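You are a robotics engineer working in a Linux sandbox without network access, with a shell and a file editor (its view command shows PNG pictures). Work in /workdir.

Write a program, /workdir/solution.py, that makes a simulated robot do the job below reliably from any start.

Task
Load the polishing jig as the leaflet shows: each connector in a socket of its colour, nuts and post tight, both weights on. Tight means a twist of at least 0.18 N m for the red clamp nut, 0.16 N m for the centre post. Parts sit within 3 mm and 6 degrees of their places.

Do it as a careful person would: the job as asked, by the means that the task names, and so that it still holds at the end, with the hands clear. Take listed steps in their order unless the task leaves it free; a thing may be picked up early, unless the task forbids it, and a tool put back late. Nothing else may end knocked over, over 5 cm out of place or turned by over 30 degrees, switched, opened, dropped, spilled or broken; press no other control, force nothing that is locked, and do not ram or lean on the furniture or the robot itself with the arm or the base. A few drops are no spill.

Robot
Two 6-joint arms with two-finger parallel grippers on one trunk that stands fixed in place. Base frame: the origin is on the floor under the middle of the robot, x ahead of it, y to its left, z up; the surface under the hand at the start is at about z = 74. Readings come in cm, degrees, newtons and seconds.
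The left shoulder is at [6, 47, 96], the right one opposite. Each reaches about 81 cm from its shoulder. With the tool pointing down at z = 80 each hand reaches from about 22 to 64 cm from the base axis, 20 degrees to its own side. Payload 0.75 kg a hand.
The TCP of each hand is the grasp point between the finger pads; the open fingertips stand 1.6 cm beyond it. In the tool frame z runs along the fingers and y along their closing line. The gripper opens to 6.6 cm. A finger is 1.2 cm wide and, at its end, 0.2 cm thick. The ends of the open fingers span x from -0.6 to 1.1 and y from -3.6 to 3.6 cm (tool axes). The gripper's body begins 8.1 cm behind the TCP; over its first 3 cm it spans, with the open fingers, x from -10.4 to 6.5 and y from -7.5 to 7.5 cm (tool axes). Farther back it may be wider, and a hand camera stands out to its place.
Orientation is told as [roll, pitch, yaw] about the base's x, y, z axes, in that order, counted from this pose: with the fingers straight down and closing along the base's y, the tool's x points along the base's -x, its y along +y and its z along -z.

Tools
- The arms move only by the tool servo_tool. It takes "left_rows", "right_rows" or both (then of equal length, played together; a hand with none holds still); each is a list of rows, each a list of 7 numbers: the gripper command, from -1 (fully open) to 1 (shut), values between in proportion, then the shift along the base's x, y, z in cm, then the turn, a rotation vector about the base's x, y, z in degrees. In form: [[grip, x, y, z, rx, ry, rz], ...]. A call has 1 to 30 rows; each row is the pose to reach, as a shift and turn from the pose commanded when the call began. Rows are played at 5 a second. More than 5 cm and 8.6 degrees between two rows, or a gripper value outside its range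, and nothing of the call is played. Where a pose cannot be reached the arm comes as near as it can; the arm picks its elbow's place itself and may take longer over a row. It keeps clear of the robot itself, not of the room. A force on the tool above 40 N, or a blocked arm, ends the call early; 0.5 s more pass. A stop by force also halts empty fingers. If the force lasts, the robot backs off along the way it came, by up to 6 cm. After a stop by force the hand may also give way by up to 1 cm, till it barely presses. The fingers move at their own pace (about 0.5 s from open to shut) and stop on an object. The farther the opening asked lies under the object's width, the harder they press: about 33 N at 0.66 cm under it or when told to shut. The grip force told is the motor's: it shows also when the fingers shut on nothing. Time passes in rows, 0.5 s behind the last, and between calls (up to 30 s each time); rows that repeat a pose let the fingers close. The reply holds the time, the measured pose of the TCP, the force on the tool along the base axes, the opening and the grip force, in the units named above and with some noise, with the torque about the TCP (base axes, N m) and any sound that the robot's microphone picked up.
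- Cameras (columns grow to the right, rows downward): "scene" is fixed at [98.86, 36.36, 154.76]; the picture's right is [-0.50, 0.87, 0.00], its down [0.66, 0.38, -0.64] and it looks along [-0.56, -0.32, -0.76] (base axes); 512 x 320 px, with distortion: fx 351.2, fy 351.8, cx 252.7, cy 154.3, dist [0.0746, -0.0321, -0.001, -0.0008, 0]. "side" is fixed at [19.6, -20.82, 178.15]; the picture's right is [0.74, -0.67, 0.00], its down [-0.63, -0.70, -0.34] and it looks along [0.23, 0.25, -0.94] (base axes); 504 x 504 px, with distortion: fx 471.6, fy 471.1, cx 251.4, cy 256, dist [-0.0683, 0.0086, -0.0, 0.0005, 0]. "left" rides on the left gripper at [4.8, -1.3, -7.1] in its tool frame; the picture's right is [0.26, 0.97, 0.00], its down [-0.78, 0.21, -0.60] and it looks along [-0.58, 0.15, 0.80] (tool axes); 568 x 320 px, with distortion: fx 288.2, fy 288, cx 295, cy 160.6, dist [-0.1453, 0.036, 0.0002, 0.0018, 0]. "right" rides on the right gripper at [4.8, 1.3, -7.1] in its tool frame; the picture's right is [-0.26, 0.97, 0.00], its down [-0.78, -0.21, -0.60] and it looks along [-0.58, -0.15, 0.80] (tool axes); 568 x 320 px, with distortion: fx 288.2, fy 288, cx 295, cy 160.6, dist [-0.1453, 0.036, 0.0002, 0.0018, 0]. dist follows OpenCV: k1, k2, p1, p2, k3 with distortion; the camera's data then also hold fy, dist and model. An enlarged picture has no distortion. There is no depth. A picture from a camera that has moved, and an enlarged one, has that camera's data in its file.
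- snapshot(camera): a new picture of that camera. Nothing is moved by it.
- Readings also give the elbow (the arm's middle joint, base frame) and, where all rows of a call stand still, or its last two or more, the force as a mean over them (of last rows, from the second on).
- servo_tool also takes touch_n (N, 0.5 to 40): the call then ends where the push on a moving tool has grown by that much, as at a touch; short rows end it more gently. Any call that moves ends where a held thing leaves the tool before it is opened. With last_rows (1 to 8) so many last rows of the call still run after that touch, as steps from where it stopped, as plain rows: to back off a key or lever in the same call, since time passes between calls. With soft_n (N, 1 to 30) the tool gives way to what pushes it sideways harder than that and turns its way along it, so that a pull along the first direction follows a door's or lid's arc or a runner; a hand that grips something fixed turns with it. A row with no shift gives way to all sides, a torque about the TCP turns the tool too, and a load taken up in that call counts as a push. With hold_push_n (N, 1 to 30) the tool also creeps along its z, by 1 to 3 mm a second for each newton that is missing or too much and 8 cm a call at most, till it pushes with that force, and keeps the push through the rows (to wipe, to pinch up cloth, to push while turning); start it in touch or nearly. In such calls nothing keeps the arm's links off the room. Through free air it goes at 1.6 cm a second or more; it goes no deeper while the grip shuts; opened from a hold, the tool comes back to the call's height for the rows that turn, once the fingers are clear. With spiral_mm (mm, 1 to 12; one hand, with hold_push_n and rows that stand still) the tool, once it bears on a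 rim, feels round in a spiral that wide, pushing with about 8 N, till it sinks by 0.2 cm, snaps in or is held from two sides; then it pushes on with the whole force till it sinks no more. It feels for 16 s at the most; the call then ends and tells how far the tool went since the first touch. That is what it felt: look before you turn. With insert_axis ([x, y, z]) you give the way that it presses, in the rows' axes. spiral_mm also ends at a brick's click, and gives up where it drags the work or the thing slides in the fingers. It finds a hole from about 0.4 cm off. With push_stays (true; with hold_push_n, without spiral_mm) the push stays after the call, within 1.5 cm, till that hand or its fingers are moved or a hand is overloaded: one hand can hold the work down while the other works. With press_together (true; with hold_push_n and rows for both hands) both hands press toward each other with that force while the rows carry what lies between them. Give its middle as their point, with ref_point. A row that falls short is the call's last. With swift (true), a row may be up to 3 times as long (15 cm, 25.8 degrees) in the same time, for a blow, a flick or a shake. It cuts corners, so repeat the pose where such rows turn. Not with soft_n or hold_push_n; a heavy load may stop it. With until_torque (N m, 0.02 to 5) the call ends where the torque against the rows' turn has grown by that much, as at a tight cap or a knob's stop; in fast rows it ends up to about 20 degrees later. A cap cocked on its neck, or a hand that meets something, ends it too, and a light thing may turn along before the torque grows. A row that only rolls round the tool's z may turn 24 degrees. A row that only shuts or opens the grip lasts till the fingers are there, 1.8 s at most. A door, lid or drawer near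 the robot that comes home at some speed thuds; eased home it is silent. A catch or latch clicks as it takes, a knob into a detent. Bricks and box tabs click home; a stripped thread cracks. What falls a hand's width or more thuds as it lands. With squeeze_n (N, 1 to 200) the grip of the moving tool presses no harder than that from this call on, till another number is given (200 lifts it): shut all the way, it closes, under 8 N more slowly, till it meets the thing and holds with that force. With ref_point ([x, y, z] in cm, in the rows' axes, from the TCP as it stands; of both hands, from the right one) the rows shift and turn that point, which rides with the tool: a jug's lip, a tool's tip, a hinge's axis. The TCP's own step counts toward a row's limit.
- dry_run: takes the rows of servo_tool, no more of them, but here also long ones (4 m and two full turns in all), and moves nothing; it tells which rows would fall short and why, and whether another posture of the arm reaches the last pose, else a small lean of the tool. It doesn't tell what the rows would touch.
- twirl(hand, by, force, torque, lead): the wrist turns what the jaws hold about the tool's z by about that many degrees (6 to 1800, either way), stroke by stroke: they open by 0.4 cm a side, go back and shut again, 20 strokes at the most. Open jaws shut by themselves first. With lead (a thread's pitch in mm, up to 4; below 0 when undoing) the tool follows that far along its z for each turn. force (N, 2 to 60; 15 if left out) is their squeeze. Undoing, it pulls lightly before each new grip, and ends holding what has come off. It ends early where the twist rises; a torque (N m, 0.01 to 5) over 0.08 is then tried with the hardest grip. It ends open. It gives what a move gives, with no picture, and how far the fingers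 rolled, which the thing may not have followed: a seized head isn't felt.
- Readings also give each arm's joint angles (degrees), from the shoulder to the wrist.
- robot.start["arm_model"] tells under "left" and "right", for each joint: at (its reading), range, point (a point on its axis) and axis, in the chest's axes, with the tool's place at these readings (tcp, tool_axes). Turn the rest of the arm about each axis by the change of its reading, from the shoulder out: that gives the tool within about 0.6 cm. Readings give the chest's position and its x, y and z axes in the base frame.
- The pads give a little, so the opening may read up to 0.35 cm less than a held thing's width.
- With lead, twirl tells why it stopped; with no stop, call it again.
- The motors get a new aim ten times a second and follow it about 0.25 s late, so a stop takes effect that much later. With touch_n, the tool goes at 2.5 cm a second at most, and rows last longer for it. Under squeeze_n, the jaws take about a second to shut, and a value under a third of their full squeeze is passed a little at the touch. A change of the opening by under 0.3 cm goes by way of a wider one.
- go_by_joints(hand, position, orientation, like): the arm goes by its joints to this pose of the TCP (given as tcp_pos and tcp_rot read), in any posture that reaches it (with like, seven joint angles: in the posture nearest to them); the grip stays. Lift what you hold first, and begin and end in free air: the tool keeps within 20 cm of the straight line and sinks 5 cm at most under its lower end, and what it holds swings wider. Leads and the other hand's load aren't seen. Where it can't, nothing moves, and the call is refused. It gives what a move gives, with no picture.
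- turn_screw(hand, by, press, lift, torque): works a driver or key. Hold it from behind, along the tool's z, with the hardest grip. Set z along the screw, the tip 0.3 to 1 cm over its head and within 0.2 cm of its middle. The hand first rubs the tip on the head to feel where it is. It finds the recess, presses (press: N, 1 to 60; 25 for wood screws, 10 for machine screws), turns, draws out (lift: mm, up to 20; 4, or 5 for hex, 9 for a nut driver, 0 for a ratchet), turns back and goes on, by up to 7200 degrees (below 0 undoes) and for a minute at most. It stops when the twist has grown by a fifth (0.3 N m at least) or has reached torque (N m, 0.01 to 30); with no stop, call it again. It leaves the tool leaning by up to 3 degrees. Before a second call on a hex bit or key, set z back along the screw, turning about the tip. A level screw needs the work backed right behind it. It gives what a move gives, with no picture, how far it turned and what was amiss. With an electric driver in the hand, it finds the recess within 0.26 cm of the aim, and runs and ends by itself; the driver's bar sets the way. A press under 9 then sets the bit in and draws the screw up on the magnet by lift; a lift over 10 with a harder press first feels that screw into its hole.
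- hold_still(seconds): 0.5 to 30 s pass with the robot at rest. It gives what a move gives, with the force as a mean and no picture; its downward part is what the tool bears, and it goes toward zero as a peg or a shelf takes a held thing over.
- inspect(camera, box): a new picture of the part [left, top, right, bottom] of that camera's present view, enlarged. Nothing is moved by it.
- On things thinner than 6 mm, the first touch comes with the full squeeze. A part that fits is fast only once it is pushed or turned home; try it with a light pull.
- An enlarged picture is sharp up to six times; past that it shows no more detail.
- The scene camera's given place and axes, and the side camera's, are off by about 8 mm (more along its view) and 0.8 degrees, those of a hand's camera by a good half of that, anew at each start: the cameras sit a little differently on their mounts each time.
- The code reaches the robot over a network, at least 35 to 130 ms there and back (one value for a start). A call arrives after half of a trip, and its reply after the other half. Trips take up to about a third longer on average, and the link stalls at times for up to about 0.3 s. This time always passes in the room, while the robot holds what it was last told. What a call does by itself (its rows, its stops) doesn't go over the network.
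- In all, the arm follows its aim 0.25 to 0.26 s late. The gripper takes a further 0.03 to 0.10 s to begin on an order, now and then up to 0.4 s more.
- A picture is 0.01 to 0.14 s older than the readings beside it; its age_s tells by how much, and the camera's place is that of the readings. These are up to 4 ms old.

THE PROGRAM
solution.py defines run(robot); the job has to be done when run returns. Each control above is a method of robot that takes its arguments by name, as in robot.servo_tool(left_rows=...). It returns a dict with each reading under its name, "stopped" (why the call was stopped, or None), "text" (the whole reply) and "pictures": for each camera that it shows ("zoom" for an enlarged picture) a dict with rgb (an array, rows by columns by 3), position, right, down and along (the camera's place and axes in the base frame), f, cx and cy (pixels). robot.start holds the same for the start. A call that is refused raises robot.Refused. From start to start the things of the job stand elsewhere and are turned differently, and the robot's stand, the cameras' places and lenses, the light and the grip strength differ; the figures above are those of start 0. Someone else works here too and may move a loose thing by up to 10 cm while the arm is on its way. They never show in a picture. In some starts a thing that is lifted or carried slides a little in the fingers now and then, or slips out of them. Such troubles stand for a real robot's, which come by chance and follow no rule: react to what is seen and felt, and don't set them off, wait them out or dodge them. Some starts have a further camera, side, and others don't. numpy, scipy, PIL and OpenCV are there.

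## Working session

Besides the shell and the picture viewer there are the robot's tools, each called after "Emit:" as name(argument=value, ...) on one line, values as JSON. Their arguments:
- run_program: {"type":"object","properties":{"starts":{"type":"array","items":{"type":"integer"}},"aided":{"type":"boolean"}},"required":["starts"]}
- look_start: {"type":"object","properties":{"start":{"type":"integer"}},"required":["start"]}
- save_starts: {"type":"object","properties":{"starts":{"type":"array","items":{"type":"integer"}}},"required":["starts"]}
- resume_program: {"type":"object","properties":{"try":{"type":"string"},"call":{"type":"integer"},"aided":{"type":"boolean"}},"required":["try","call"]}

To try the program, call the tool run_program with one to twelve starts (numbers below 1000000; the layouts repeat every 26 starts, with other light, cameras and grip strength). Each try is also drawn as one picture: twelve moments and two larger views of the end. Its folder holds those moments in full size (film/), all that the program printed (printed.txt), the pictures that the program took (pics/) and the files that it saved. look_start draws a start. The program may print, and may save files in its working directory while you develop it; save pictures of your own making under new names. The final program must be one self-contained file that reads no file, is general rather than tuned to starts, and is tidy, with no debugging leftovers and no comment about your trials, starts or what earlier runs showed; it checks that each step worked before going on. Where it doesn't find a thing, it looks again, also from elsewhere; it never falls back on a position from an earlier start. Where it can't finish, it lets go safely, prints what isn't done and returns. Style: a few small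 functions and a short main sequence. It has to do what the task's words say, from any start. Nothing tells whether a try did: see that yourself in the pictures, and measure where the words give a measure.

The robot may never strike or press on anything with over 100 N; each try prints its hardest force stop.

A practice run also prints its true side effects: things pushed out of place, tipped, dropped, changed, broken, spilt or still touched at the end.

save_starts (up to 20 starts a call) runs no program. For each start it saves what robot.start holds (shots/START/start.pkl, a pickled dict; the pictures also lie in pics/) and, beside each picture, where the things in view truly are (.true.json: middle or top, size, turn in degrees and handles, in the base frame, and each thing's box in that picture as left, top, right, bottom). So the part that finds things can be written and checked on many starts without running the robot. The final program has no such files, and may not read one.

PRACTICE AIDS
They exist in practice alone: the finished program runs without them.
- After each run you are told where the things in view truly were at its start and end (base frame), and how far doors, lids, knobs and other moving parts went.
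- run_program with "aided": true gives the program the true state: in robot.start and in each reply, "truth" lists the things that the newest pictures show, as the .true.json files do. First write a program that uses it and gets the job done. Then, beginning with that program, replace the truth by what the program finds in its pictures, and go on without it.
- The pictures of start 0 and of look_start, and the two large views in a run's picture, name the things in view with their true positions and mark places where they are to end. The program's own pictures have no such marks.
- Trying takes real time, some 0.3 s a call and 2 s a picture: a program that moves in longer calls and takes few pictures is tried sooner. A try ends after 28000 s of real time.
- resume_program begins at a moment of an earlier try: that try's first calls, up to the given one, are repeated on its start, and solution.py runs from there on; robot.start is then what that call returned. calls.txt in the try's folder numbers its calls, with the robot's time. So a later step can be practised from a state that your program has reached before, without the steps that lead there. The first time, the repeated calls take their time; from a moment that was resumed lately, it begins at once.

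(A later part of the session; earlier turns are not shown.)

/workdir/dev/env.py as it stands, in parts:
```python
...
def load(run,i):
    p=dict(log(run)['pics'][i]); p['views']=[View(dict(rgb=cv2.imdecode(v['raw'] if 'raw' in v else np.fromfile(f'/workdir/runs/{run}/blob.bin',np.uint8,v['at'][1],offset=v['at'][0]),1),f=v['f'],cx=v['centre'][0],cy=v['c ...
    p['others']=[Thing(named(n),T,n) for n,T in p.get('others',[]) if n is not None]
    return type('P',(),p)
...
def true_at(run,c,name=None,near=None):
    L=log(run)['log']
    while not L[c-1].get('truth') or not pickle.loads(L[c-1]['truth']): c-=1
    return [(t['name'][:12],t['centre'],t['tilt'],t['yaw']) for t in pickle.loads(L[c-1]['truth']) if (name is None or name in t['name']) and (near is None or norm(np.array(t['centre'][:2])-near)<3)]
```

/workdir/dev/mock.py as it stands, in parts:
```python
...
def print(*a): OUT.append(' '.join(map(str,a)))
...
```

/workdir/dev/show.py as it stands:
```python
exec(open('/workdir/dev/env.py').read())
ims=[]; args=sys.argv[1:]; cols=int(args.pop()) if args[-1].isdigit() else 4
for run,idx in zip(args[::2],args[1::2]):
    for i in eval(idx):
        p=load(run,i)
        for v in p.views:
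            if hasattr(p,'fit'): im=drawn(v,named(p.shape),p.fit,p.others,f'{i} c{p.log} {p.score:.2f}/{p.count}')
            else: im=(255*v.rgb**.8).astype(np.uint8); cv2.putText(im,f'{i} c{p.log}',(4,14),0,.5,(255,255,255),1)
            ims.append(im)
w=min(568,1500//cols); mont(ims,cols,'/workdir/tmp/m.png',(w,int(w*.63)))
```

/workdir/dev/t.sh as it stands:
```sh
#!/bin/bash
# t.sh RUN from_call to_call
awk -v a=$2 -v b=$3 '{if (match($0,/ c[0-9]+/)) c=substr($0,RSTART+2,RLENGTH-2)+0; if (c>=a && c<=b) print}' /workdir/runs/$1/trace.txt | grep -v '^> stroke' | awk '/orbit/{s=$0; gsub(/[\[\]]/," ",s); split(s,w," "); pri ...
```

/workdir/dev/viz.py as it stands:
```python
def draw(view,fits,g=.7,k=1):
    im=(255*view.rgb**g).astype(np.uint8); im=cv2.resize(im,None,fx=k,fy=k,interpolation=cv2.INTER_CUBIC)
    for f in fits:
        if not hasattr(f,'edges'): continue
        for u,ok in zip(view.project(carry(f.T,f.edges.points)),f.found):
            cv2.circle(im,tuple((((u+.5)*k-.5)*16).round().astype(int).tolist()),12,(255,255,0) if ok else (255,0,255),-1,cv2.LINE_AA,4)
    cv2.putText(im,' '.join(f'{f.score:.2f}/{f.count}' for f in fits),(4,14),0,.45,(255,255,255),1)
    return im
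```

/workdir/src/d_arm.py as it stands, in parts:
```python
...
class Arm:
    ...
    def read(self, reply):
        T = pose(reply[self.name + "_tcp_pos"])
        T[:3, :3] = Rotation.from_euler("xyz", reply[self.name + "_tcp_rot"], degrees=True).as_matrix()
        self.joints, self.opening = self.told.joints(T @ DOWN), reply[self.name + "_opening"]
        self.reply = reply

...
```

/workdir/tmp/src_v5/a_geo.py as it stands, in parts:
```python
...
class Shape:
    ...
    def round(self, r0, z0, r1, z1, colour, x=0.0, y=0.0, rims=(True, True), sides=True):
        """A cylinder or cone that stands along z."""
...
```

```bash
cd /workdir; python3 dev/tw.py 030 | cut -c1-260 | head -150
```

```text
030_start15
   nut at the blue co right,45,75,-15 n=21 small=3 free 0.06..0.16 last 0.03 -0.02 0.06 0.12 0.08 | 0.07 0.10 0.12 0.24 0.43 | 0.35 0.36 0.26 0.39 0.48 g 0.52 0.37 0.26 0.16 -0.01 0.02
   nut at the beige c right,40,90,-15 n=18 small=3 free 0.07..0.14 last 0.06 0.04 0.11 0.08 0.06 | 0.07 0.12 0.18 0.30 0.41 | 0.39 0.47 g 0.52 0.37 0.24 0.13 0.04
   nut at the teal co right,25,105,-30 n=15 small=2 free 0.02..0.10 last 0.01 0.07 0.08 0.06 0.14 | 0.32 0.44 | 0.49 g 0.51 0.36 0.24 0.14 0.02 0.02
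   centre post c1347  right,40,90,-15 n=15 small=0 free 0.07..0.15 last 0.12 | 0.47 | 0.53 g 0.61 0.43 0.3 0.12 0.09
030_start18
   nut at the blue co right,40,90,-15 n=19 small=5 free 0.04..0.13 last 0.03 0.07 0.11 0.20 0.32 | 0.20 0.21 0.24 0.37 0.29 | 0.27 0.15 0.26 0.31 0.23 g 0.5 0.33 0.2 0.1 -0.01 -0.04
   nut at the beige c right,35,105,-15 n=17 small=3 free 0.06..0.11 last 0.06 0.08 0.20 0.29 0.33 | 0.18 0.30 0.14 0.32 0.33 | 0.23 0.22 0.28 0.39 0.18 g 0.52 0.39 0.27 0.14 -0.01 -0.13
   nut at the teal co right,15,105,-30 n=15 small=2 free 0.01..0.12 last 0.15 | 0.32 0.18 0.27 0.29 0.20 | 0.20 0.18 0.27 0.19 0.23 g 0.51 0.35 0.21 0.18 0.05 0.06
   centre post c1681  right,35,105,-15 n=13 small=2 free 0.06..0.13 last 0.07 | 0.00 0.04 0.12 0.25 0.42 | 0.25 0.36 0.42 g 0.48 0.32 0.16 0.02 -0.03
030_start19
   nut at the blue co left,40,0,-90 n=21 small=4 free 0.07..0.13 last 0.05 0.03 0.07 0.09 0.07 | 0.09 0.08 0.26 0.36 0.40 | 0.34 0.39 0.32 0.37 0.47 g 0.49 0.36 0.26 0.13 -0.01 -0.01
   nut at the beige c left,25,30,-105 n=15 small=3 free 0.03..0.10 last 0.01 0.03 0.07 0.12 0.09 | 0.37 0.21 0.39 0.36 0.27 | 0.44 g 0.5 0.34 0.23 0.12 -0.01 -0.04
   nut at the teal co right,30,105,-15 n=16 small=1 free 0.05..0.12 last 0.10 | 0.40 | 0.28 0.47 g 0.56 0.4 0.29 0.22 0.11 0.09
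   centre post c1177  left,35,15,-105 n=13 small=1 free 0.07..0.13 last 0.03 | 0.03 0.18 0.30 0.30 0.47 | 0.54 g 0.47 0.34 0.17 -0.0 -0.05
030_start20
030_start21
   nut at the blue co right,30,105,-30 n=25 small=12 free 0.02..0.33 last 0.17 0.28 0.16 0.24 0.30 | 0.21 0.30 0.18 0.23 0.25 | 0.18 0.26 0.17 0.23 0.12 g 0.52 0.38 0.27 0.17 0.03 0.03 0.02 0.03 0.03
   nut at the blue co right,30,105,-30 n=2 small=2 free 0.00..0.00 last 0.20 0.30 0.22 0.25 0.24 | 0.23 0.26 0.20 0.31 0.22 g 0.02 0.03
   nut at the beige c right,30,105,-30 n=19 small=7 free 0.05..0.26 last 0.14 0.19 0.30 0.11 0.30 | 0.14 0.25 0.27 0.22 0.31 | 0.17 0.33 0.22 0.22 0.39 g 0.53 0.37 0.25 0.15 0.04 0.04 0.03
   nut at the teal co right,5,60,-75 n=25 small=13 free 0.00..0.33 last 0.20 0.18 0.22 0.26 0.24 | 0.26 0.18 0.16 0.28 0.16 | 0.24 0.16 0.20 0.23 0.15 g 0.52 0.36 0.25 0.14 0.01 0.01 0.02 0.03 0.03
   nut at the teal co right,5,60,-75 n=25 small=25 free 0.14..0.29 last 0.10 0.15 0.09 0.18 0.14 | 0.22 0.12 0.04 0.21 0.10 | 0.20 0.13 0.04 0.20 0.14 g 0.01 0.02 0.01 -0.0 0.02 0.01 0.02 0.0 0.03
   nut at the teal co right,5,60,-75 n=25 small=25 free 0.05..0.22 last 0.15 0.07 0.15 0.19 0.12 | 0.10 0.07 0.13 0.14 0.12 | 0.11 0.06 0.17 0.16 0.21 g 0.04 0.02 0.01 0.03 0.01 0.02 0.01 0.02 0.03
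   nut at the teal co right,5,60,-75 n=25 small=25 free 0.15..0.25 last 0.15 0.23 0.21 0.14 0.20 | 0.16 0.22 0.22 0.15 0.21 | 0.10 0.24 0.21 0.17 0.23 g 0.02 0.02 0.01 0.02 0.01 0.02 0.02 0.01 0.02
   nut at the teal co right,5,60,-75 n=25 small=25 free 0.19..0.31 last 0.15 0.22 0.15 0.18 0.29 | 0.18 0.26 0.18 0.15 0.28 | 0.22 0.24 0.14 0.18 0.26 g 0.02 0.04 0.01 0.02 0.02 0.01 0.01 0.02
030_start22
   nut at the blue co right,40,90,-15 n=18 small=3 free 0.04..0.12 last 0.02 0.07 0.04 0.08 0.06 | -0.02 0.08 0.10 0.23 0.35 | 0.37 0.38 0.27 0.22 0.44 g 0.54 0.38 0.27 0.14 -0.03
   nut at the beige c left,35,15,-105 n=17 small=3 free 0.03..0.09 last 0.04 0.05 0.26 0.33 0.25 | 0.15 0.35 0.35 0.17 0.40 | 0.34 0.45 g 0.52 0.39 0.23 0.13 0.03 0.03
   nut at the teal co right,15,105,-30 n=16 small=1 free 0.02..0.07 last 0.22 | 0.25 | 0.20 0.24 0.39 0.18 0.31 g 0.58 0.42 0.35 0.23 0.13 0.09
   centre post c1149  right,35,105,-15 n=13 small=2 free 0.05..0.14 last 0.06 | 0.03 0.21 0.32 0.23 0.48 | 0.27 0.47 g 0.52 0.34 0.16 0.02 0.04
030_start24
   nut at the blue co right,45,75,0 n=26 small=7 free -0.06..0.12 last 0.09 0.03 0.10 0.22 0.26 | 0.41 0.27 0.20 0.35 0.23 | 0.36 0.18 0.19 0.30 0.17 g 0.49 0.35 0.23 0.09 -0.02 -0.06
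   nut at the beige c left,40,0,-90 n=21 small=3 free 0.04..0.14 last 0.07 0.03 0.06 0.07 0.06 | 0.06 0.06 0.15 0.25 0.36 | 0.35 0.16 0.25 0.38 0.20 g 0.51 0.4 0.26 0.16 0.01 0.05
   nut at the teal co right,40,105,-15 n=16 small=2 free 0.07..0.12 last 0.04 0.02 0.05 0.06 0.09 | 0.08 0.07 0.12 0.21 0.35 | 0.44 g 0.51 0.38 0.22 0.12 -0.0 -0.02
   centre post c1636  right,45,90,0 n=17 small=3 free 0.05..0.11 last 0.06 0.05 0.08 0.07 0.07 | 0.13 0.21 0.30 0.29 0.49 | 0.38 0.51 g 0.49 0.32 0.19 0.02 -0.01
030_start29
   nut at the blue co left,50,0,-75 n=26 small=6 free 0.08..0.18 last 0.06 0.11 0.12 0.22 0.32 | 0.40 0.20 0.25 0.27 0.25 | 0.30 0.24 0.25 0.25 0.26 g 0.51 0.37 0.28 0.12 0.03 0.04
   nut at the beige c left,40,15,-105 n=16 small=2 free 0.08..0.15 last 0.07 | 0.05 0.13 0.27 0.36 0.36 | 0.25 0.34 0.21 0.35 0.29 g 0.53 0.38 0.26 0.13 0.03 0.04
   nut at the teal co right,40,90,0 n=21 small=4 free 0.06..0.13 last 0.06 0.04 0.07 0.09 0.10 | 0.06 0.10 0.26 0.37 0.17 | 0.35 0.23 0.32 0.22 0.25 g 0.51 0.38 0.26 0.14 0.01 0.02
   centre post c1382  left,45,0,-90 n=17 small=1 free 0.08..0.17 last 0.11 | 0.12 0.27 0.38 0.27 0.38 | 0.45 g 0.53 0.36 0.25 0.06 0.03
030_start33
   nut at the blue co left,40,0,-90 n=21 small=4 free 0.05..0.13 last 0.08 0.01 0.07 0.06 0.09 | 0.08 0.05 0.16 0.31 0.42 | 0.34 0.23 0.26 0.34 0.21 g 0.5 0.4 0.27 0.14 0.01 0.04
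   nut at the beige c left,25,30,-105 n=15 small=3 free 0.03..0.11 last 0.04 0.01 0.03 0.10 0.14 | 0.14 0.30 0.29 0.26 0.38 | 0.28 0.33 0.19 0.29 0.34 g 0.53 0.39 0.23 0.15 0.07 0.02
   nut at the teal co right,40,105,-15 n=16 small=3 free 0.06..0.15 last 0.03 0.06 0.09 0.13 0.11 | 0.03 0.14 0.25 0.40 0.45 | 0.06 0.38 0.33 0.29 0.36 g 0.5 0.37 0.25 0.11 -0.01 -0.0
   centre post c1040  left,35,15,-105 n=13 small=1 free 0.04..0.11 last 0.07 | 0.10 0.21 0.28 0.30 0.44 | 0.50 g 0.52 0.35 0.19 0.04 0.06
030_start37
   nut at the blue co right,40,105,-30 n=15 small=3 free 0.06..0.16 last 0.04 0.06 0.09 0.13 0.19 | 0.23 0.25 0.36 0.21 0.35 | 0.16 0.27 0.24 0.22 0.36 g 0.51 0.37 0.27 0.15 0.04 0.03
   nut at the beige c right,35,105,-30 n=15 small=3 free 0.06..0.15 last 0.09 0.08 0.10 0.15 0.19 | 0.23 0.21 0.33 0.23 0.28 | 0.17 0.27 0.29 0.24 0.32 g 0.54 0.38 0.27 0.16 0.04 0.04
   nut at the teal co right,5,75,-60 n=20 small=8 free 0.02..0.25 last 0.17 0.22 0.26 0.15 0.25 | 0.15 0.26 0.21 0.19 0.32 | 0.19 0.28 0.16 0.23 0.33 g 0.53 0.37 0.27 0.14 0.02 0.02 0.04
   centre post c1300  right,25,105,-30 n=12 small=2 free 0.05..0.10 last 0.08 | 0.25 0.24 0.35 0.26 0.31 | 0.23 0.23 0.37 0.26 0.35 g 0.51 0.33 0.19 0.06 0.02
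030_start43
   nut at the blue co right,50,75,0 n=25 small=3 free 0.03..0.14 last 0.10 0.09 0.10 0.07 0.13 | 0.11 0.14 0.21 0.34 0.44 | 0.34 0.33 -0.04 0.32 0.39 g 0.51 0.35 0.24 0.15 0.04 -0.0
   nut at the beige c left,40,0,-90 n=21 small=7 free 0.01..0.10 last 0.11 0.06 0.05 0.08 0.10 | 0.06 0.13 0.28 0.40 0.22 | 0.32 0.25 0.39 0.22 0.35 g 0.54 0.36 0.15 0.1 -0.03 0.04
   nut at the teal co right,45,105,-15 n=7 small=0 free -0.02..0.11 last 0.12 | 0.05 | 0.10 g 0.52 0.46 0.29
   nut at the teal co right,35,90,-15 n=11 small=4 free 0.05..0.11 last 0.04 0.07 0.10 0.23 0.32 | 0.43 | 0.26 0.26 0.24 0.35 0.32 g 0.29 0.11 0.02 0.04
   centre post c1656  right,45,90,0 n=17 small=1 free 0.05..0.14 last 0.11 | 0.34 | 0.30 0.35 0.32 0.31 0.50 g 0.57 0.41 0.27 0.1 0.0
030_start49
   nut at the blue co left,45,0,-75 n=28 small=6 free 0.07..0.28 last 0.15 0.22 0.26 0.13 0.30 | 0.16 0.25 0.24 0.20 0.31 | 0.24 0.30 0.16 0.18 0.32 g 0.53 0.41 0.29 0.16 0.02 -0.02
   nut at the beige c left,40,15,-105 n=17 small=3 free 0.05..0.15 last 0.09 0.13 0.26 0.32 0.20 | 0.27 0.16 0.29 0.31 0.20 | 0.14 0.24 0.36 0.21 0.32 g 0.52 0.44 0.26 0.14 0.07 0.01
   nut at the teal co right,40,90,0 n=21 small=2 free 0.02..0.13 last 0.09 | 0.10 0.12 0.27 0.17 0.39 | 0.24 0.25 0.09 0.26 0.28 g 0.49 0.4 0.3 0.17 0.05 0.01
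   centre post c1210  left,45,15,-90 n=15 small=2 free 0.07..0.16 last 0.16 | 0.27 0.17 0.38 0.23 0.30 | 0.23 0.16 0.38 0.32 0.32 g 0.54 0.34 0.19 0.06 0.07
```

```bash
cd /workdir; cat > tmp/ff.py <<'E'
import pickle,glob,re,numpy as np
for d in sorted(glob.glob('/workdir/runs/0[23][890]_*'),key=lambda d:int(d.split('start')[1])):
    try: L=pickle.load(open(d+'/log.pkl','rb'))['log']
    except Exception as e: continue
    out=[]
    for h in('left','right'):
        f=[c['o'][h+'_finger_force'] for c in L if h+'_opening' in c['o'] and 2.2<c['o'][h+'_opening']<2.7 and c['o'][h+'_finger_force']>10]
        o=[c['o'][h+'_opening'] for c in L if h+'_opening' in c['o'] and 2.2<c['o'][h+'_opening']<2.7 and c['o'][h+'_finger_force']>10]
        if f: out.append(f'{h} {np.median(f):.1f} {np.percentile(o,[5,50,95]).round(2)}')
    print(d.split('/')[-1],*out)
E
python3 tmp/ff.py; grep -n "Trouble\|^==" runs/030_start21/trace.txt | tail -14
```

```text
028_start0 left 33.1 [2.43 2.43 2.43] right 33.1 [2.43 2.43 2.43]
020_start0 right 33.2 [2.43 2.43 2.43]
028_start1 left 31.0 [2.42 2.45 2.45] right 31.0 [2.42 2.45 2.45]
028_start2 left 24.0 [2.44 2.44 2.46] right 24.0 [2.44 2.44 2.44]
028_start3 left 31.9 [2.44 2.44 2.44] right 32.0 [2.24 2.44 2.48]
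029_start4 right 33.0 [2.44 2.44 2.45]
028_start5 left 27.0 [2.43 2.43 2.46] right 27.0 [2.43 2.43 2.46]
029_start6 left 30.0 [2.43 2.44 2.45] right 29.9 [2.44 2.44 2.45]
028_start7 left 33.0 [2.42 2.42 2.45] right 33.0 [2.42 2.44 2.45]
029_start8 left 30.0 [2.44 2.44 2.44] right 30.0 [2.44 2.44 2.44]
028_start9 left 19.9 [2.46 2.46 2.46] right 20.0 [2.46 2.46 2.46]
029_start10 left 33.0 [2.43 2.43 2.45] right 33.0 [2.43 2.43 2.45]
028_start11 left 32.9 [2.43 2.43 2.44] right 33.0 [2.43 2.43 2.45]
029_start12 left 24.0 [2.45 2.45 2.48] right 23.8 [2.45 2.45 2.45]
029_start13 left 26.0 [2.44 2.44 2.44] right 26.0 [2.44 2.44 2.44]
028_start14 left 33.0 [2.42 2.42 2.45] right 33.0 [2.42 2.42 2.45]
030_start15 left 33.1 [2.44 2.45 2.45] right 33.0 [2.43 2.43 2.45]
029_start15
029_start16 right 27.0 [2.45 2.45 2.45]
028_start17
030_start18 right 24.0 [2.44 2.46 2.48]
030_start19 left 31.0 [2.43 2.45 2.45] right 31.0 [2.43 2.45 2.45]
030_start20
030_start21 right 21.0 [2.44 2.46 2.48]
030_start22 left 33.1 [2.44 2.44 2.45] right 33.0 [2.44 2.44 2.45]
028_start23 left 33.0 [2.39 2.44 2.44] right 33.0 [2.44 2.44 2.44]
030_start24 left 32.9 [2.43 2.43 2.46] right 33.0 [2.43 2.43 2.46]
028_start25 left 33.0 [2.43 2.43 2.45] right 33.0 [2.43 2.44 2.45]
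030_start29 left 28.0 [2.45 2.45 2.47] right 28.1 [2.45 2.45 2.47]
030_start33 left 29.0 [2.44 2.44 2.44] right 29.0 [2.44 2.44 2.48]
030_start37 left 21.8 [2.45 2.45 2.46] right 21.9 [2.45 2.45 2.48]
030_start43 left 33.0 [2.43 2.43 2.44] right 33.0 [2.43 2.44 2.45]
030_start49 left 23.0 [2.45 2.45 2.48] right 23.0 [2.45 2.45 2.45]
222:== a teal connector c328 tNone
248:== a teal connector c361 tNone
282:== the bar on the blue connectors c411 tNone
316:== the bar on the beige connectors c482 tNone
341:== the bar on the teal connectors c522 tNone
382:== the nut at the blue connectors c581 tNone
592:Trouble with the nut at the blue connectors: it did not get tight.
637:== the nut at the beige connectors c927 tNone
801:== the nut at the teal connectors c1160 tNone
1019:Trouble with the nut at the teal connectors: it did not get tight.
1316:Trouble with the nut at the teal connectors: it did not get tight.
1613:Trouble with the nut at the teal connectors: it did not get tight.
1910:Trouble with the nut at the teal connectors: it did not get tight.
2207:Trouble with the nut at the teal connectors: it did not get tight.
```

```bash
cd /workdir; sed -n 801,1019p runs/030_start21/trace.txt | grep -v '^> stroke' | awk '/orbit/{s=$0; gsub(/[\[\]]/," ",s); split(s,w," "); if (w[4]+0>last) printf "\n"; last=w[4]+0; printf "%s/%s(%s) ",w[4],w[7],w[8]; next}{print}' | cut -c1-220 | tail -42; echo; echo -----;  sed -n 1316,1613p runs/030_start21/trace.txt | grep -v '^> stroke' | awk '/orbit/{s=$0; gsub(/[\[\]]/," ",s); split(s,w," "); if (w[4]+0>last) printf "\n"; last=w[4]+0; printf "%s/%s(%s) ",w[4],w[7],w[8]; next}{print}' | cut -c1-220 | head -50
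```

```text
-75/0.1(2.46) 
-74/0.04(2.46) -74/0.05(2.44)     #388 c1251 jig* 0.89/441 [-0.03 -0.02 -0.01 -0.02 -0.01  0.33]
    #389 c1252 jig* 0.92/660 [ 0.01  0.03  0.02  0.02  0.01 -0.04]
    #390 c1253 nut** 0.76/489 [ 0.   -0.01 -0.   -0.15  0.18 -0.  ]
  < gauge c1253 0.25
-74/0.04(2.46) 
-70/0.06(2.44) -70/0.03(2.44)     #391 c1273 jig* 0.88/426 [ 0.04  0.03  0.01  0.01 -0.02 -0.05]
    #392 c1274 jig* 0.93/657 [-0.04 -0.02  0.01  0.02  0.02  0.12]
    #393 c1275 nut** 0.73/494 [-0.02 -0.   -0.   -0.17  0.19 -0.  ]
  < gauge c1275 0.14
-74/0.07(2.44) 
-71/0.(2.44) 
46/0.01(2.44) 30/0.02(2.44) 16/0.03(2.44) -1/0.(2.44) -15/0.04(2.44) -29/0.07(2.44) -44/0.09(2.44) -61/0.09(2.44) -75/0.16(2.44) 
44/0.2(2.46) 30/0.22(2.48) 13/0.25(2.46) -2/0.12(2.44) -14/0.23(2.48) -27/0.22(2.46) -39/0.18(2.48) -59/0.28(2.48) -74/0.22(2.46)     #394 c1315 jig* 0.87/446 [ 0.03  0.02 -0.03 -0.   -0.01 -0.5 ]
    #395 c1316 jig* 0.91/657 [ 0.01 -0.05 -0.01  0.01  0.02 -0.  ]
    #396 c1317 nut** 0.76/467 [-0.02 -0.01  0.03 -0.09  0.3  -0.  ]
  < gauge c1317 0.01

45/0.2(2.48) 29/0.25(2.44) 15/0.19(2.46) 2/0.19(2.48) -11/0.26(2.46) -29/0.16(2.46) -44/0.21(2.48) -58/0.24(2.46) -73/0.12(2.46) 
47/0.18(2.48) 31/0.22(2.46) 13/0.12(2.44) -1/0.22(2.48) -15/0.23(2.46) -29/0.12(2.48) -46/0.21(2.48) -60/0.19(2.46) -74/0.15(2.48) 
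45/0.24(2.44) 29/0.16(2.46) 13/0.15(2.48) -0/0.25(2.44) -14/0.17(2.46) -29/0.16(2.48) -42/0.22(2.46) -57/0.18(2.46) -72/0.23(2.48)     #397 c1357 jig* 0.87/450 [-0.03 -0.01  0.04 -0.02 -0.01 -0.04]
    #398 c1358 jig* 0.91/660 [ 0.03  0.01 -0.04  0.02  0.01  0.03]
    #399 c1359 nut** 0.75/465 [-0.01 -0.    0.11  0.01  0.36 -0.  ]
  < gauge c1359 0.01

44/0.23(2.46) 30/0.09(2.46) 14/0.21(2.48) -2/0.24(2.46) -17/0.13(2.46) -31/0.25(2.48) -44/0.28(2.46) -56/0.16(2.46) -70/0.21(2.48) 
45/0.2(2.46) 31/0.16(2.44) 14/0.19(2.48) 1/0.2(2.46) -15/0.14(2.48) -30/0.25(2.48) -42/0.18(2.46) -58/0.13(2.48) -73/0.22(2.48) 
44/0.14(2.46) 30/0.15(2.48) 17/0.23(2.46) 3/0.18(2.46) -14/0.19(2.48) -28/0.3(2.46) -44/0.11(2.46) -57/0.2(2.48) -71/0.33(2.46)     #400 c1399 jig* 0.87/440 [ 0.01 -0.01 -0.01  0.01  0.01  0.14]
    #401 c1400 jig* 0.91/660 [-0.01 -0.   -0.01 -0.01 -0.01 -0.14]
    #402 c1401 nut** 0.74/479 [-0.02  0.    0.12 -0.01  0.36 -0.  ]
  < gauge c1401 0.02

43/0.13(2.46) 28/0.16(2.48) 13/0.18(2.46) 0/0.15(2.46) -14/0.19(2.48) -32/0.29(2.46) -42/0.15(2.48) -57/0.2(2.48) -70/0.27(2.46) 
43/0.12(2.46) 29/0.23(2.48) 14/0.19(2.46) -0/0.15(2.48) -14/0.24(2.48) -28/0.26(2.46) -43/0.16(2.46) -61/0.26(2.48) -73/0.27(2.46) 
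45/0.14(2.46) 31/0.23(2.48) 15/0.21(2.46) 0/0.16(2.46) -13/0.2(2.48) -28/0.18(2.46) -44/0.22(2.48) -58/0.26(2.48) -72/0.24(2.46) 
45/0.16(2.44) 30/0.2(2.44) 15/0.24(2.46) 0/0.18(2.48) -16/0.26(2.44) -29/0.18(2.46) -43/0.16(2.48) -57/0.28(2.44) -73/0.16(2.46)     #403 c1454 jig* 0.87/443 [-0.01  0.01  0.01 -0.01  0.01  0.07]
    #404 c1455 jig* 0.91/658 [ 0.01 -0.01 -0.01  0.   -0.01 -0.07]
    #405 c1456 nut** 0.71/472 [-0.03  0.01  0.16  0.08  0.4  -0.  ]
  < gauge c1456 0.03

44/0.16(2.48) 29/0.21(2.44) 11/0.19(2.46) -2/0.1(2.48) -16/0.24(2.46) -29/0.16(2.46) -44/0.2(2.48) -58/0.23(2.46) -73/0.15(2.46) Trouble with the nut at the teal connectors: it did not get tight.

-----
Trouble with the nut at the teal connectors: it did not get tight.
> recover c1836 
> survey c1841 []
> survey c1841 []
> survey c1841 []
THINGS blue[54.7, -10.0, 76.2]/0 beige[50.8, -3.8, 76.2]/0 teal[50.6, -12.3, 76.2]/0 blue[54.8, -6.2, 76.2]/0 beige[47.5, -5.6, 76.2]/0 teal[47.4, -10.3, 76.2]/0 bar[49.0, -11.3, 78.7]/0 bar[49.2, -4.7, 78.7]/0 bar[54.8,
    #435 c1842 jig* 0.86/369 [-0.11 -0.11  0.02  0.16 -0.23  0.12]
    #436 c1843 jig* 0.90/641 [ 0.11  0.1  -0.02 -0.14  0.18 -0.09]
    #437 c1844 nut** 0.86/299 [ 0.01 -0.    0.06  0.05  0.31  0.  ]
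  < gauge c1844 0.03
  < stands c1844 True
  < widest_arc c1844 ('right', np.int64(5), np.int64(60), np.int64(-75))
> screw c1844 
    #438 c1847 jig* 0.89/482 [ 0.15  0.14 -0.01 -0.02  0.08 -0.11]
    #439 c1849 jig* 0.90/548 [-0.02 -0.02 -0.04 -0.04  0.03 -0.14]
    #440 c1851 jig* 0.89/450 [-0.02 -0.04 -0.01 -0.11  0.07 -0.03]
    #441 c1852 jig* 0.91/636 [-0.1  -0.09  0.05  0.1  -0.09  0.24]
    #442 c1853 nut** 0.77/488 [-0.01  0.01  0.01 -0.05  0.47 -0.  ]
  < gauge c1853 0.04

43/0.08(2.48) 29/0.1(2.48) 15/0.12(2.46) 1/0.16(2.48) -13/0.14(2.48) -29/0.16(2.46) -45/0.16(2.48) -57/0.13(2.48) -72/0.07(2.46) 
45/0.05(2.48) 31/0.19(2.44) 14/0.12(2.46) -1/0.15(2.48) -12/0.16(2.48) -29/0.13(2.46) -42/0.08(2.48) -57/0.24(2.48) -72/0.13(2.46) 
44/0.08(2.48) 31/0.14(2.44) 14/0.15(2.46) -2/0.09(2.48) -14/0.24(2.44) -29/0.11(2.46) -43/0.19(2.48) -56/0.28(2.48) -72/0.18(2.46) 
46/0.04(2.48) 30/0.13(2.44) 15/0.09(2.46) 0/0.07(2.48) -15/0.24(2.44) -30/0.17(2.46) -43/0.13(2.48) -59/0.28(2.44) -70/0.22(2.46)     #443 c1906 jig* 0.86/440 [-0.01  0.01  0.03 -0.04  0.04  0.16]
    #444 c1907 jig* 0.91/659 [ 0.    0.01 -0.01  0.06 -0.05 -0.16]
    #445 c1908 nut** 0.72/490 [-0.01  0.01  0.14  0.07  0.36 -0.  ]
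  < gauge c1908 0.02

43/0.16(2.48) 30/0.27(2.44) 14/0.17(2.46) -1/0.18(2.48) -15/0.24(2.44) -28/0.17(2.46) -41/0.22(2.48) -58/0.28(2.46) -72/0.19(2.46) 
44/0.2(2.48) 31/0.24(2.44) 15/0.19(2.46) 1/0.17(2.48) -12/0.23(2.46) -30/0.2(2.46) -42/0.16(2.48) -55/0.3(2.46) -74/0.17(2.46) 
44/0.19(2.48) 30/0.26(2.44) 15/0.12(2.46) 2/0.14(2.48) -16/0.25(2.46) -28/0.11(2.46) -42/0.22(2.48) -54/0.33(2.46) -73/0.14(2.46)     #446 c1948 jig* 0.88/449 [ 0.03  0.01  0.02  0.02  0.   -0.06]
    #447 c1949 jig* 0.92/661 [-0.03 -0.   -0.01  0.   -0.01  0.06]
    #448 c1950 nut** 0.76/465 [-0.02 -0.    0.1   0.07  0.41 -0.  ]
  < gauge c1950 0.01

45/0.21(2.48) 28/0.25(2.46) 16/0.13(2.46) 3/0.17(2.48) -12/0.25(2.46) -29/0.16(2.46) -44/0.19(2.48) -56/0.31(2.46) -74/0.17(2.46) 
44/0.16(2.48) 30/0.27(2.46) 16/0.12(2.46) 0/0.16(2.48) -15/0.26(2.46) -28/0.12(2.46) -43/0.19(2.48) -58/0.29(2.46) -74/0.16(2.46) 
47/0.18(2.48) 31/0.19(2.46) 16/0.12(2.46) 3/0.2(2.48) -13/0.24(2.44) -32/0.1(2.46) -44/0.21(2.48) -62/0.27(2.46) -74/0.15(2.46)     #449 c1991 jig* 0.87/452 [ 0.   -0.04 -0.01  0.01 -0.02 -0.  ]
    #450 c1992 jig* 0.91/660 [ 0.    0.03 -0.   -0.02  0.01  0.01]
    #451 c1993 nut** 0.70/480 [-0.04  0.01  0.13  0.16  0.51 -0.  ]
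  < gauge c1993 0.03

46/0.18(2.48) 30/0.26(2.46) 14/0.08(2.48) 1/0.2(2.48) -13/0.24(2.46) -29/0.15(2.46) -44/0.21(2.48) -58/0.28(2.46) -75/0.14(2.46) 
47/0.21(2.48) 28/0.26(2.46) 15/0.15(2.46) 2/0.2(2.48) -14/0.26(2.46) -27/0.15(2.46) -42/0.12(2.48) -60/0.21(2.46) -74/0.14(2.46) 
44/0.18(2.48) 31/0.25(2.46) 15/0.12(2.46) 0/0.18(2.48) -14/0.27(2.46) -27/0.13(2.48) -43/0.17(2.48) -56/0.23(2.46) -73/0.16(2.48) 
44/0.23(2.48) 30/0.21(2.46) 15/0.08(2.48) 0/0.11(2.48) -16/0.13(2.44) -27/0.12(2.46) -43/0.12(2.48) -56/0.24(2.44) -72/0.08(2.48)     #452 c2046 jig* 0.86/448 [-0.02  0.02  0.02  0.   -0.01  0.02]
    #453 c2047 jig* 0.91/659 [ 0.02 -0.01 -0.01  0.    0.01 -0.01]
    #454 c2048 nut** 0.73/474 [-0.02 -0.    0.14  0.16  0.5  -0.  ]
  < gauge c2048 0.01
```

```bash
cd /workdir; dev/t.sh 030_start20 200 560 250 | head -120
```

```text
 < peck c201 [0. 0.04 -0.12 0.39 0.07 0.15]
 #114 c202 blue* 0.94/131 [-0.01 0.01 -0. 0.07 0.15 0.03]
 #115 c203 jig* 0.91/1004 [0.01 0.05 -0.02 -0.02 0.03 0.02]
 #116 c203 blue** 0.87/230 [-0.05 0.05 -0.03 1.12 1.14 0.95]
 < miss_of c203 [0.07 0.95]
 < sink c208 [0.1 -0.08 0.07 1.63 1.06 0.03]
 #117 c211 jig* 0.98/605 [0.01 -0.03 0. 0.01 0. 0.02]
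 #118 c212 jig* 0.90/1004 [-0. 0.03 -0.02 0.02 -0.03 -0.06]
 #119 c213 blue** 0.90/328 [-0.02 0.01 0.01 -0.03 -0.16 1.32]
 < gauge c213 0.01
 < stands c213 True
CHECKPOINT s2 213
== a beige connector c213 tNone
 < clearing_leg c213 None
 < next_leg c213 cpu 42
> pick c213 left beige az165 sl20 [58.74 27.33 74.66] tilt 0
 #120 c216 rack* 0.92/529 [0.09 -0.15 0.02 0.21 -0.07 0.36]
 #121 c217 beige* 0.84/197 [0. -0.05 -0.01 -0.64 -0.26 1.13]
 #122 c219 beige* 0.89/203 [-0. -0.04 -0.01 -0.18 -0.12 -0.15]
 #123 c223 beige* 0.83/138 [0.06 -0.01 0.11 0.47 -0.52 -4.69]
> insert c223 a beige connector az-74
 #124 c226 jig* 0.94/667 [-0.01 0.04 0.01 -0.03 -0.08 0.01]
 #125 c228 jig* 0.97/494 [0. 0.02 -0.01 -0.02 -0.02 -0.05]
 #126 c229 beige* 0.77/142 [-0. -0.04 0.06 0.24 -0.88 -3.87]
 #127 c230 jig* 0.90/1005 [0.01 -0.07 0.02 0.01 0.09 0.05]
 #128 c230 beige** 0.81/341 [0.05 0.02 -0.09 0.24 0.62 -1.93]
 < peck c238 [-0.05 0.04 -0.5 0.45 0.18 0.27]
 #129 c239 beige* 0.72/119 [-0.02 -0.05 0.02 -1.16 -0.21 -0.96]
 #130 c240 jig* 0.90/976 [-0.01 -0.02 0.01 -0.02 0.01 -0.01]
 #131 c240 beige** 0.78/227 [0.02 0.01 -0.05 -0.39 0.32 -0.38]
 < miss_of c240 [0.05 0.57]
 < sink c244 [0.08 -0.14 0.04 -1.44 -0.14 -0.68]
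 #132 c247 jig* 0.94/534 [0.04 0.01 0.02 -0.02 -0.03 0.02]
 #133 c248 jig* 0.90/974 [-0.03 0.01 -0.05 0.05 0.02 -0.06]
 #134 c249 beige** 0.92/316 [0. -0.02 -0.02 0.08 -0.02 0.99]
 < gauge c249 -0.02
 < stands c249 True
CHECKPOINT s3 249
== a beige connector c249 tNone
 < clearing_leg c249 None
 < next_leg c249 cpu 45
> pick c249 left beige az165 sl25 [58.9 18.94 74.65] tilt 0
 #135 c253 rack* 0.92/326 [0.04 -0.13 0.02 0.12 0.11 -0.11]
 #136 c254 beige* 0.85/200 [0.04 -0.06 -0.02 -0.74 -0.33 0.52]
 #137 c256 beige* 0.90/201 [-0.01 -0. -0.01 -0.07 -0.04 0.4 ]
 #138 c260 beige* 0.58/182 [0.18 -0.14 0.08 -1.6 -2.12 -2.27]
> insert c260 a beige connector az-74
 #139 c263 jig* 0.93/631 [-0.03 -0.03 -0.02 -0.03 0.06 0.04]
 #140 c265 jig* 0.95/610 [0.01 0.02 0. 0.06 -0.02 -0.02]
 #141 c266 beige* 0.86/141 [-0.22 -0.21 0.17 -0.88 -0.18 -6.32]
 #142 c267 jig* 0.90/959 [0.03 0.04 -0. -0.01 -0.03 -0.01]
 #143 c267 beige** 0.81/336 [0.08 0.04 -0.12 -0.17 0.8 -1.1 ]
 < peck c276 [-0.01 0.04 -0.3 0.49 0.2 0.37]
 #144 c277 beige* 0.77/163 [-0.05 -0.06 0.04 -1.05 -0.13 -0.71]
 #145 c278 jig* 0.91/932 [0. 0.02 0. -0.05 -0. 0.01]
 #146 c278 beige** 0.79/275 [0.05 0.04 -0.09 -0.34 0.45 -0.23]
 < miss_of c278 [0.04 0.75]
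 < sink c283 [0.08 -0.09 0.03 -1.09 0.31 -0.75]
 #147 c286 jig* 0.98/758 [-0.01 0. 0.04 -0.01 0. 0.02]
 #148 c287 jig* 0.91/939 [0.01 -0.02 -0.04 0.01 0. -0.02]
 #149 c288 beige** 0.87/366 [0.01 -0.06 -0. -0.02 -0.12 -1.22]
 < gauge c288 -0.0
 < stands c288 True
CHECKPOINT s4 288
== a teal connector c288 tNone
 < clearing_leg c288 None
 < next_leg c288 cpu 48
> pick c288 left teal az165 sl25 [55.37 25.06 74.72] tilt 1
 #150 c292 rack* 0.84/561 [0.2 -0.46 -0.02 -0.23 -0.05 -4.84]
 #151 c293 teal* 0.40/176 [0.15 0.09 -0. -0.28 0.65 2.28]
 #152 c295 teal* 0.34/189 [0.03 0.09 -0.01 -0.31 0.34 1.44]
Trouble with a teal connector: the part is not where it was.
> recover c295 
> survey c301 []
> survey c301 ['rack']
 #153 overview left [24.95 20.01 105.77]
 #154 overview left [39.98 10.06 105.9 ]
 #155 c307 rack* 0.84/851 [0.02 0.09 0.09 -0.09 0.18 -0.19]
> survey c308 ['teal']
 #156 overview left [25.04 20.06 105.94]
 #157 c312 rack* 0.69/825 [-0.06 -0.01 -0.03 0. -0.05 -0.03]
THINGS blue[55.7, 1.3, 76.2]/0 beige[48.3, 5.4, 76.2]/0 blue[55.6, 5.1, 76.2]/0 beige[51.5, 7.4, 76.2]/0 weight[64.0, -18.6, 74.0]/1 bar[53.5, 45.0, 74.0]/0 bar[37.2, 5.5, 74.0]/0 bar[39.5, 15.7, 74.0]/0 post[61.6, -8.0, 74.0]/0 weight[56.0, -39.1, 7
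 < clearing_leg c314 None
 < next_leg c314 cpu 52
> pick c314 left teal az180 sl25 [55.69 24.86 74.67] tilt 0
 #158 c317 rack* 0.87/643 [0.06 0.05 -0.01 0.3 0.09 0.03]
 #159 c318 teal* 0.37/191 [0.11 0.09 -0. -0.38 0.51 0.94]
Trouble with a teal connector: the part is not where it was.
> recover c318 
> survey c323 []
> survey c324 ['rack']
 #160 overview left [24.96 20.01 105.82]
 #161 overview left [40.05 10.07 105.95]
 #162 c330 rack* 0.84/851 [-0.03 0.09 0.1 -0.09 0.19 0.17]
> survey c331 ['teal']
 #163 overview left [24.99 20.04 106.02]
 #164 c335 rack* 0.70/833 [-0.07 -0. -0.02 0. -0.04 -0.06]
THINGS blue[55.7, 1.3, 76.2]/0 beige[48.3, 5.4, 76.2]/0 blue[55.6, 5.1, 76.2]/0 beige[51.5, 7.4, 76.2]/0 weight[64.0, -18.6, 74.0]/1 bar[53.5, 45.0, 74.0]/0 bar[37.2, 5.5, 74.0]/0 bar[39.5, 15.7, 74.0]/0 post[61.6, -8.0, 74.0]/0 weight[56.0, -39.1, 7
 < clearing_leg c337 None
 < next_leg c337 cpu 55
> pick c337 left teal az180 sl25 [55.7 24.86 74.68] tilt 0
 #165 c340 rack* 0.88/641 [0.06 0.04 -0.02 0.26 0.08 0.04]
 #166 c341 teal* 0.34/192 [0.12 0.09 -0. -0.47 0.54 0.84]
Trouble with a teal connector: the part is not where it was.
> recover c341 
> survey c346 []
> survey c346 ['rack']
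 #167 overview left [25.07 20.07 105.95]
 #168 overview left [39.92 9.99 105.88]
 #169 c352 rack* 0.84/851 [-0.06 0.05 0.12 -0.1 0.17 0.1 ]
> survey c353 ['teal']
 #170 overview left [25.13 20.11 105.87]
 #171 c357 rack* 0.70/828 [-0.06 0. -0.04 0.01 -0.05 -0.02]
THINGS blue[55.7, 1.3, 76.2]/0 beige[48.3, 5.4, 76.2]/0 blue[55.6, 5.1, 76.2]/0 beige[51.5, 7.4, 76.2]/0 weight[64.0, -18.6, 74.0]/1 bar[53.5, 45.0, 74.0]/0 bar[37.2, 5.5, 74.0]/0 bar[39.5, 15.7, 74.0]/0 post[61.6, -8.0, 74.0]/0 weight[56.0, -39.1, 7
 < clearing_leg c359 None
 < next_leg c359 cpu 58
> pick c359 left teal az180 sl25 [55.7 24.87 74.68] tilt 0
 #172 c362 rack* 0.87/644 [0.06 0.03 -0.04 0.28 0.11 0.02]
 #173 c363 teal* 0.36/192 [0.13 0.09 0. -0.06 0.18 0.72]
Trouble with a teal connector: the part is not where it was.
```

```bash
cd /workdir; python3 dev/show.py 030_start20 '[135,138,150,151,152,155,157,158,159]' 3; python3 - <<'E'
exec(open('/workdir/dev/env.py').read())
for c in (254,260,266,292,293,318): print(c,true_at('030_start20',c,'teal'),true_at('030_start20',c,'rack'))
E
```

```text
254 [('teal stub co', [55.0, 23.9, 76.9], 0, -62.0), ('teal stub co', [60.2, 22.7, 76.9], 0, -61.0)] [('connector ra', [58.4, 21.7, 74.7], 0, -62.0)]
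260 [('teal stub co', [55.5, 24.4, 78.2], 13, -65.0), ('teal stub co', [60.6, 22.7, 78.3], 13, -65.0)] [('connector ra', [58.7, 21.4, 76.4], 13, -65.0)]
266 [('teal stub co', [55.8, 23.5, 76.9], 15, -67.0), ('teal stub co', [60.4, 22.0, 76.9], 0, -66.0)] []
292 [('teal stub co', [55.8, 23.5, 76.9], 15, -67.0), ('teal stub co', [60.4, 22.0, 76.9], 0, -66.0)] [('connector ra', [58.6, 21.2, 74.7], 0, -66.0)]
293 [('teal stub co', [55.8, 23.5, 76.9], 15, -67.0), ('teal stub co', [60.4, 22.0, 76.9], 0, -66.0)] [('connector ra', [58.6, 21.2, 74.7], 0, -66.0)]
318 [('teal stub co', [55.8, 23.5, 76.9], 15, -67.0), ('teal stub co', [60.4, 22.0, 76.9], 0, -66.0)] [('connector ra', [58.6, 21.2, 74.7], 0, -66.0)]
```

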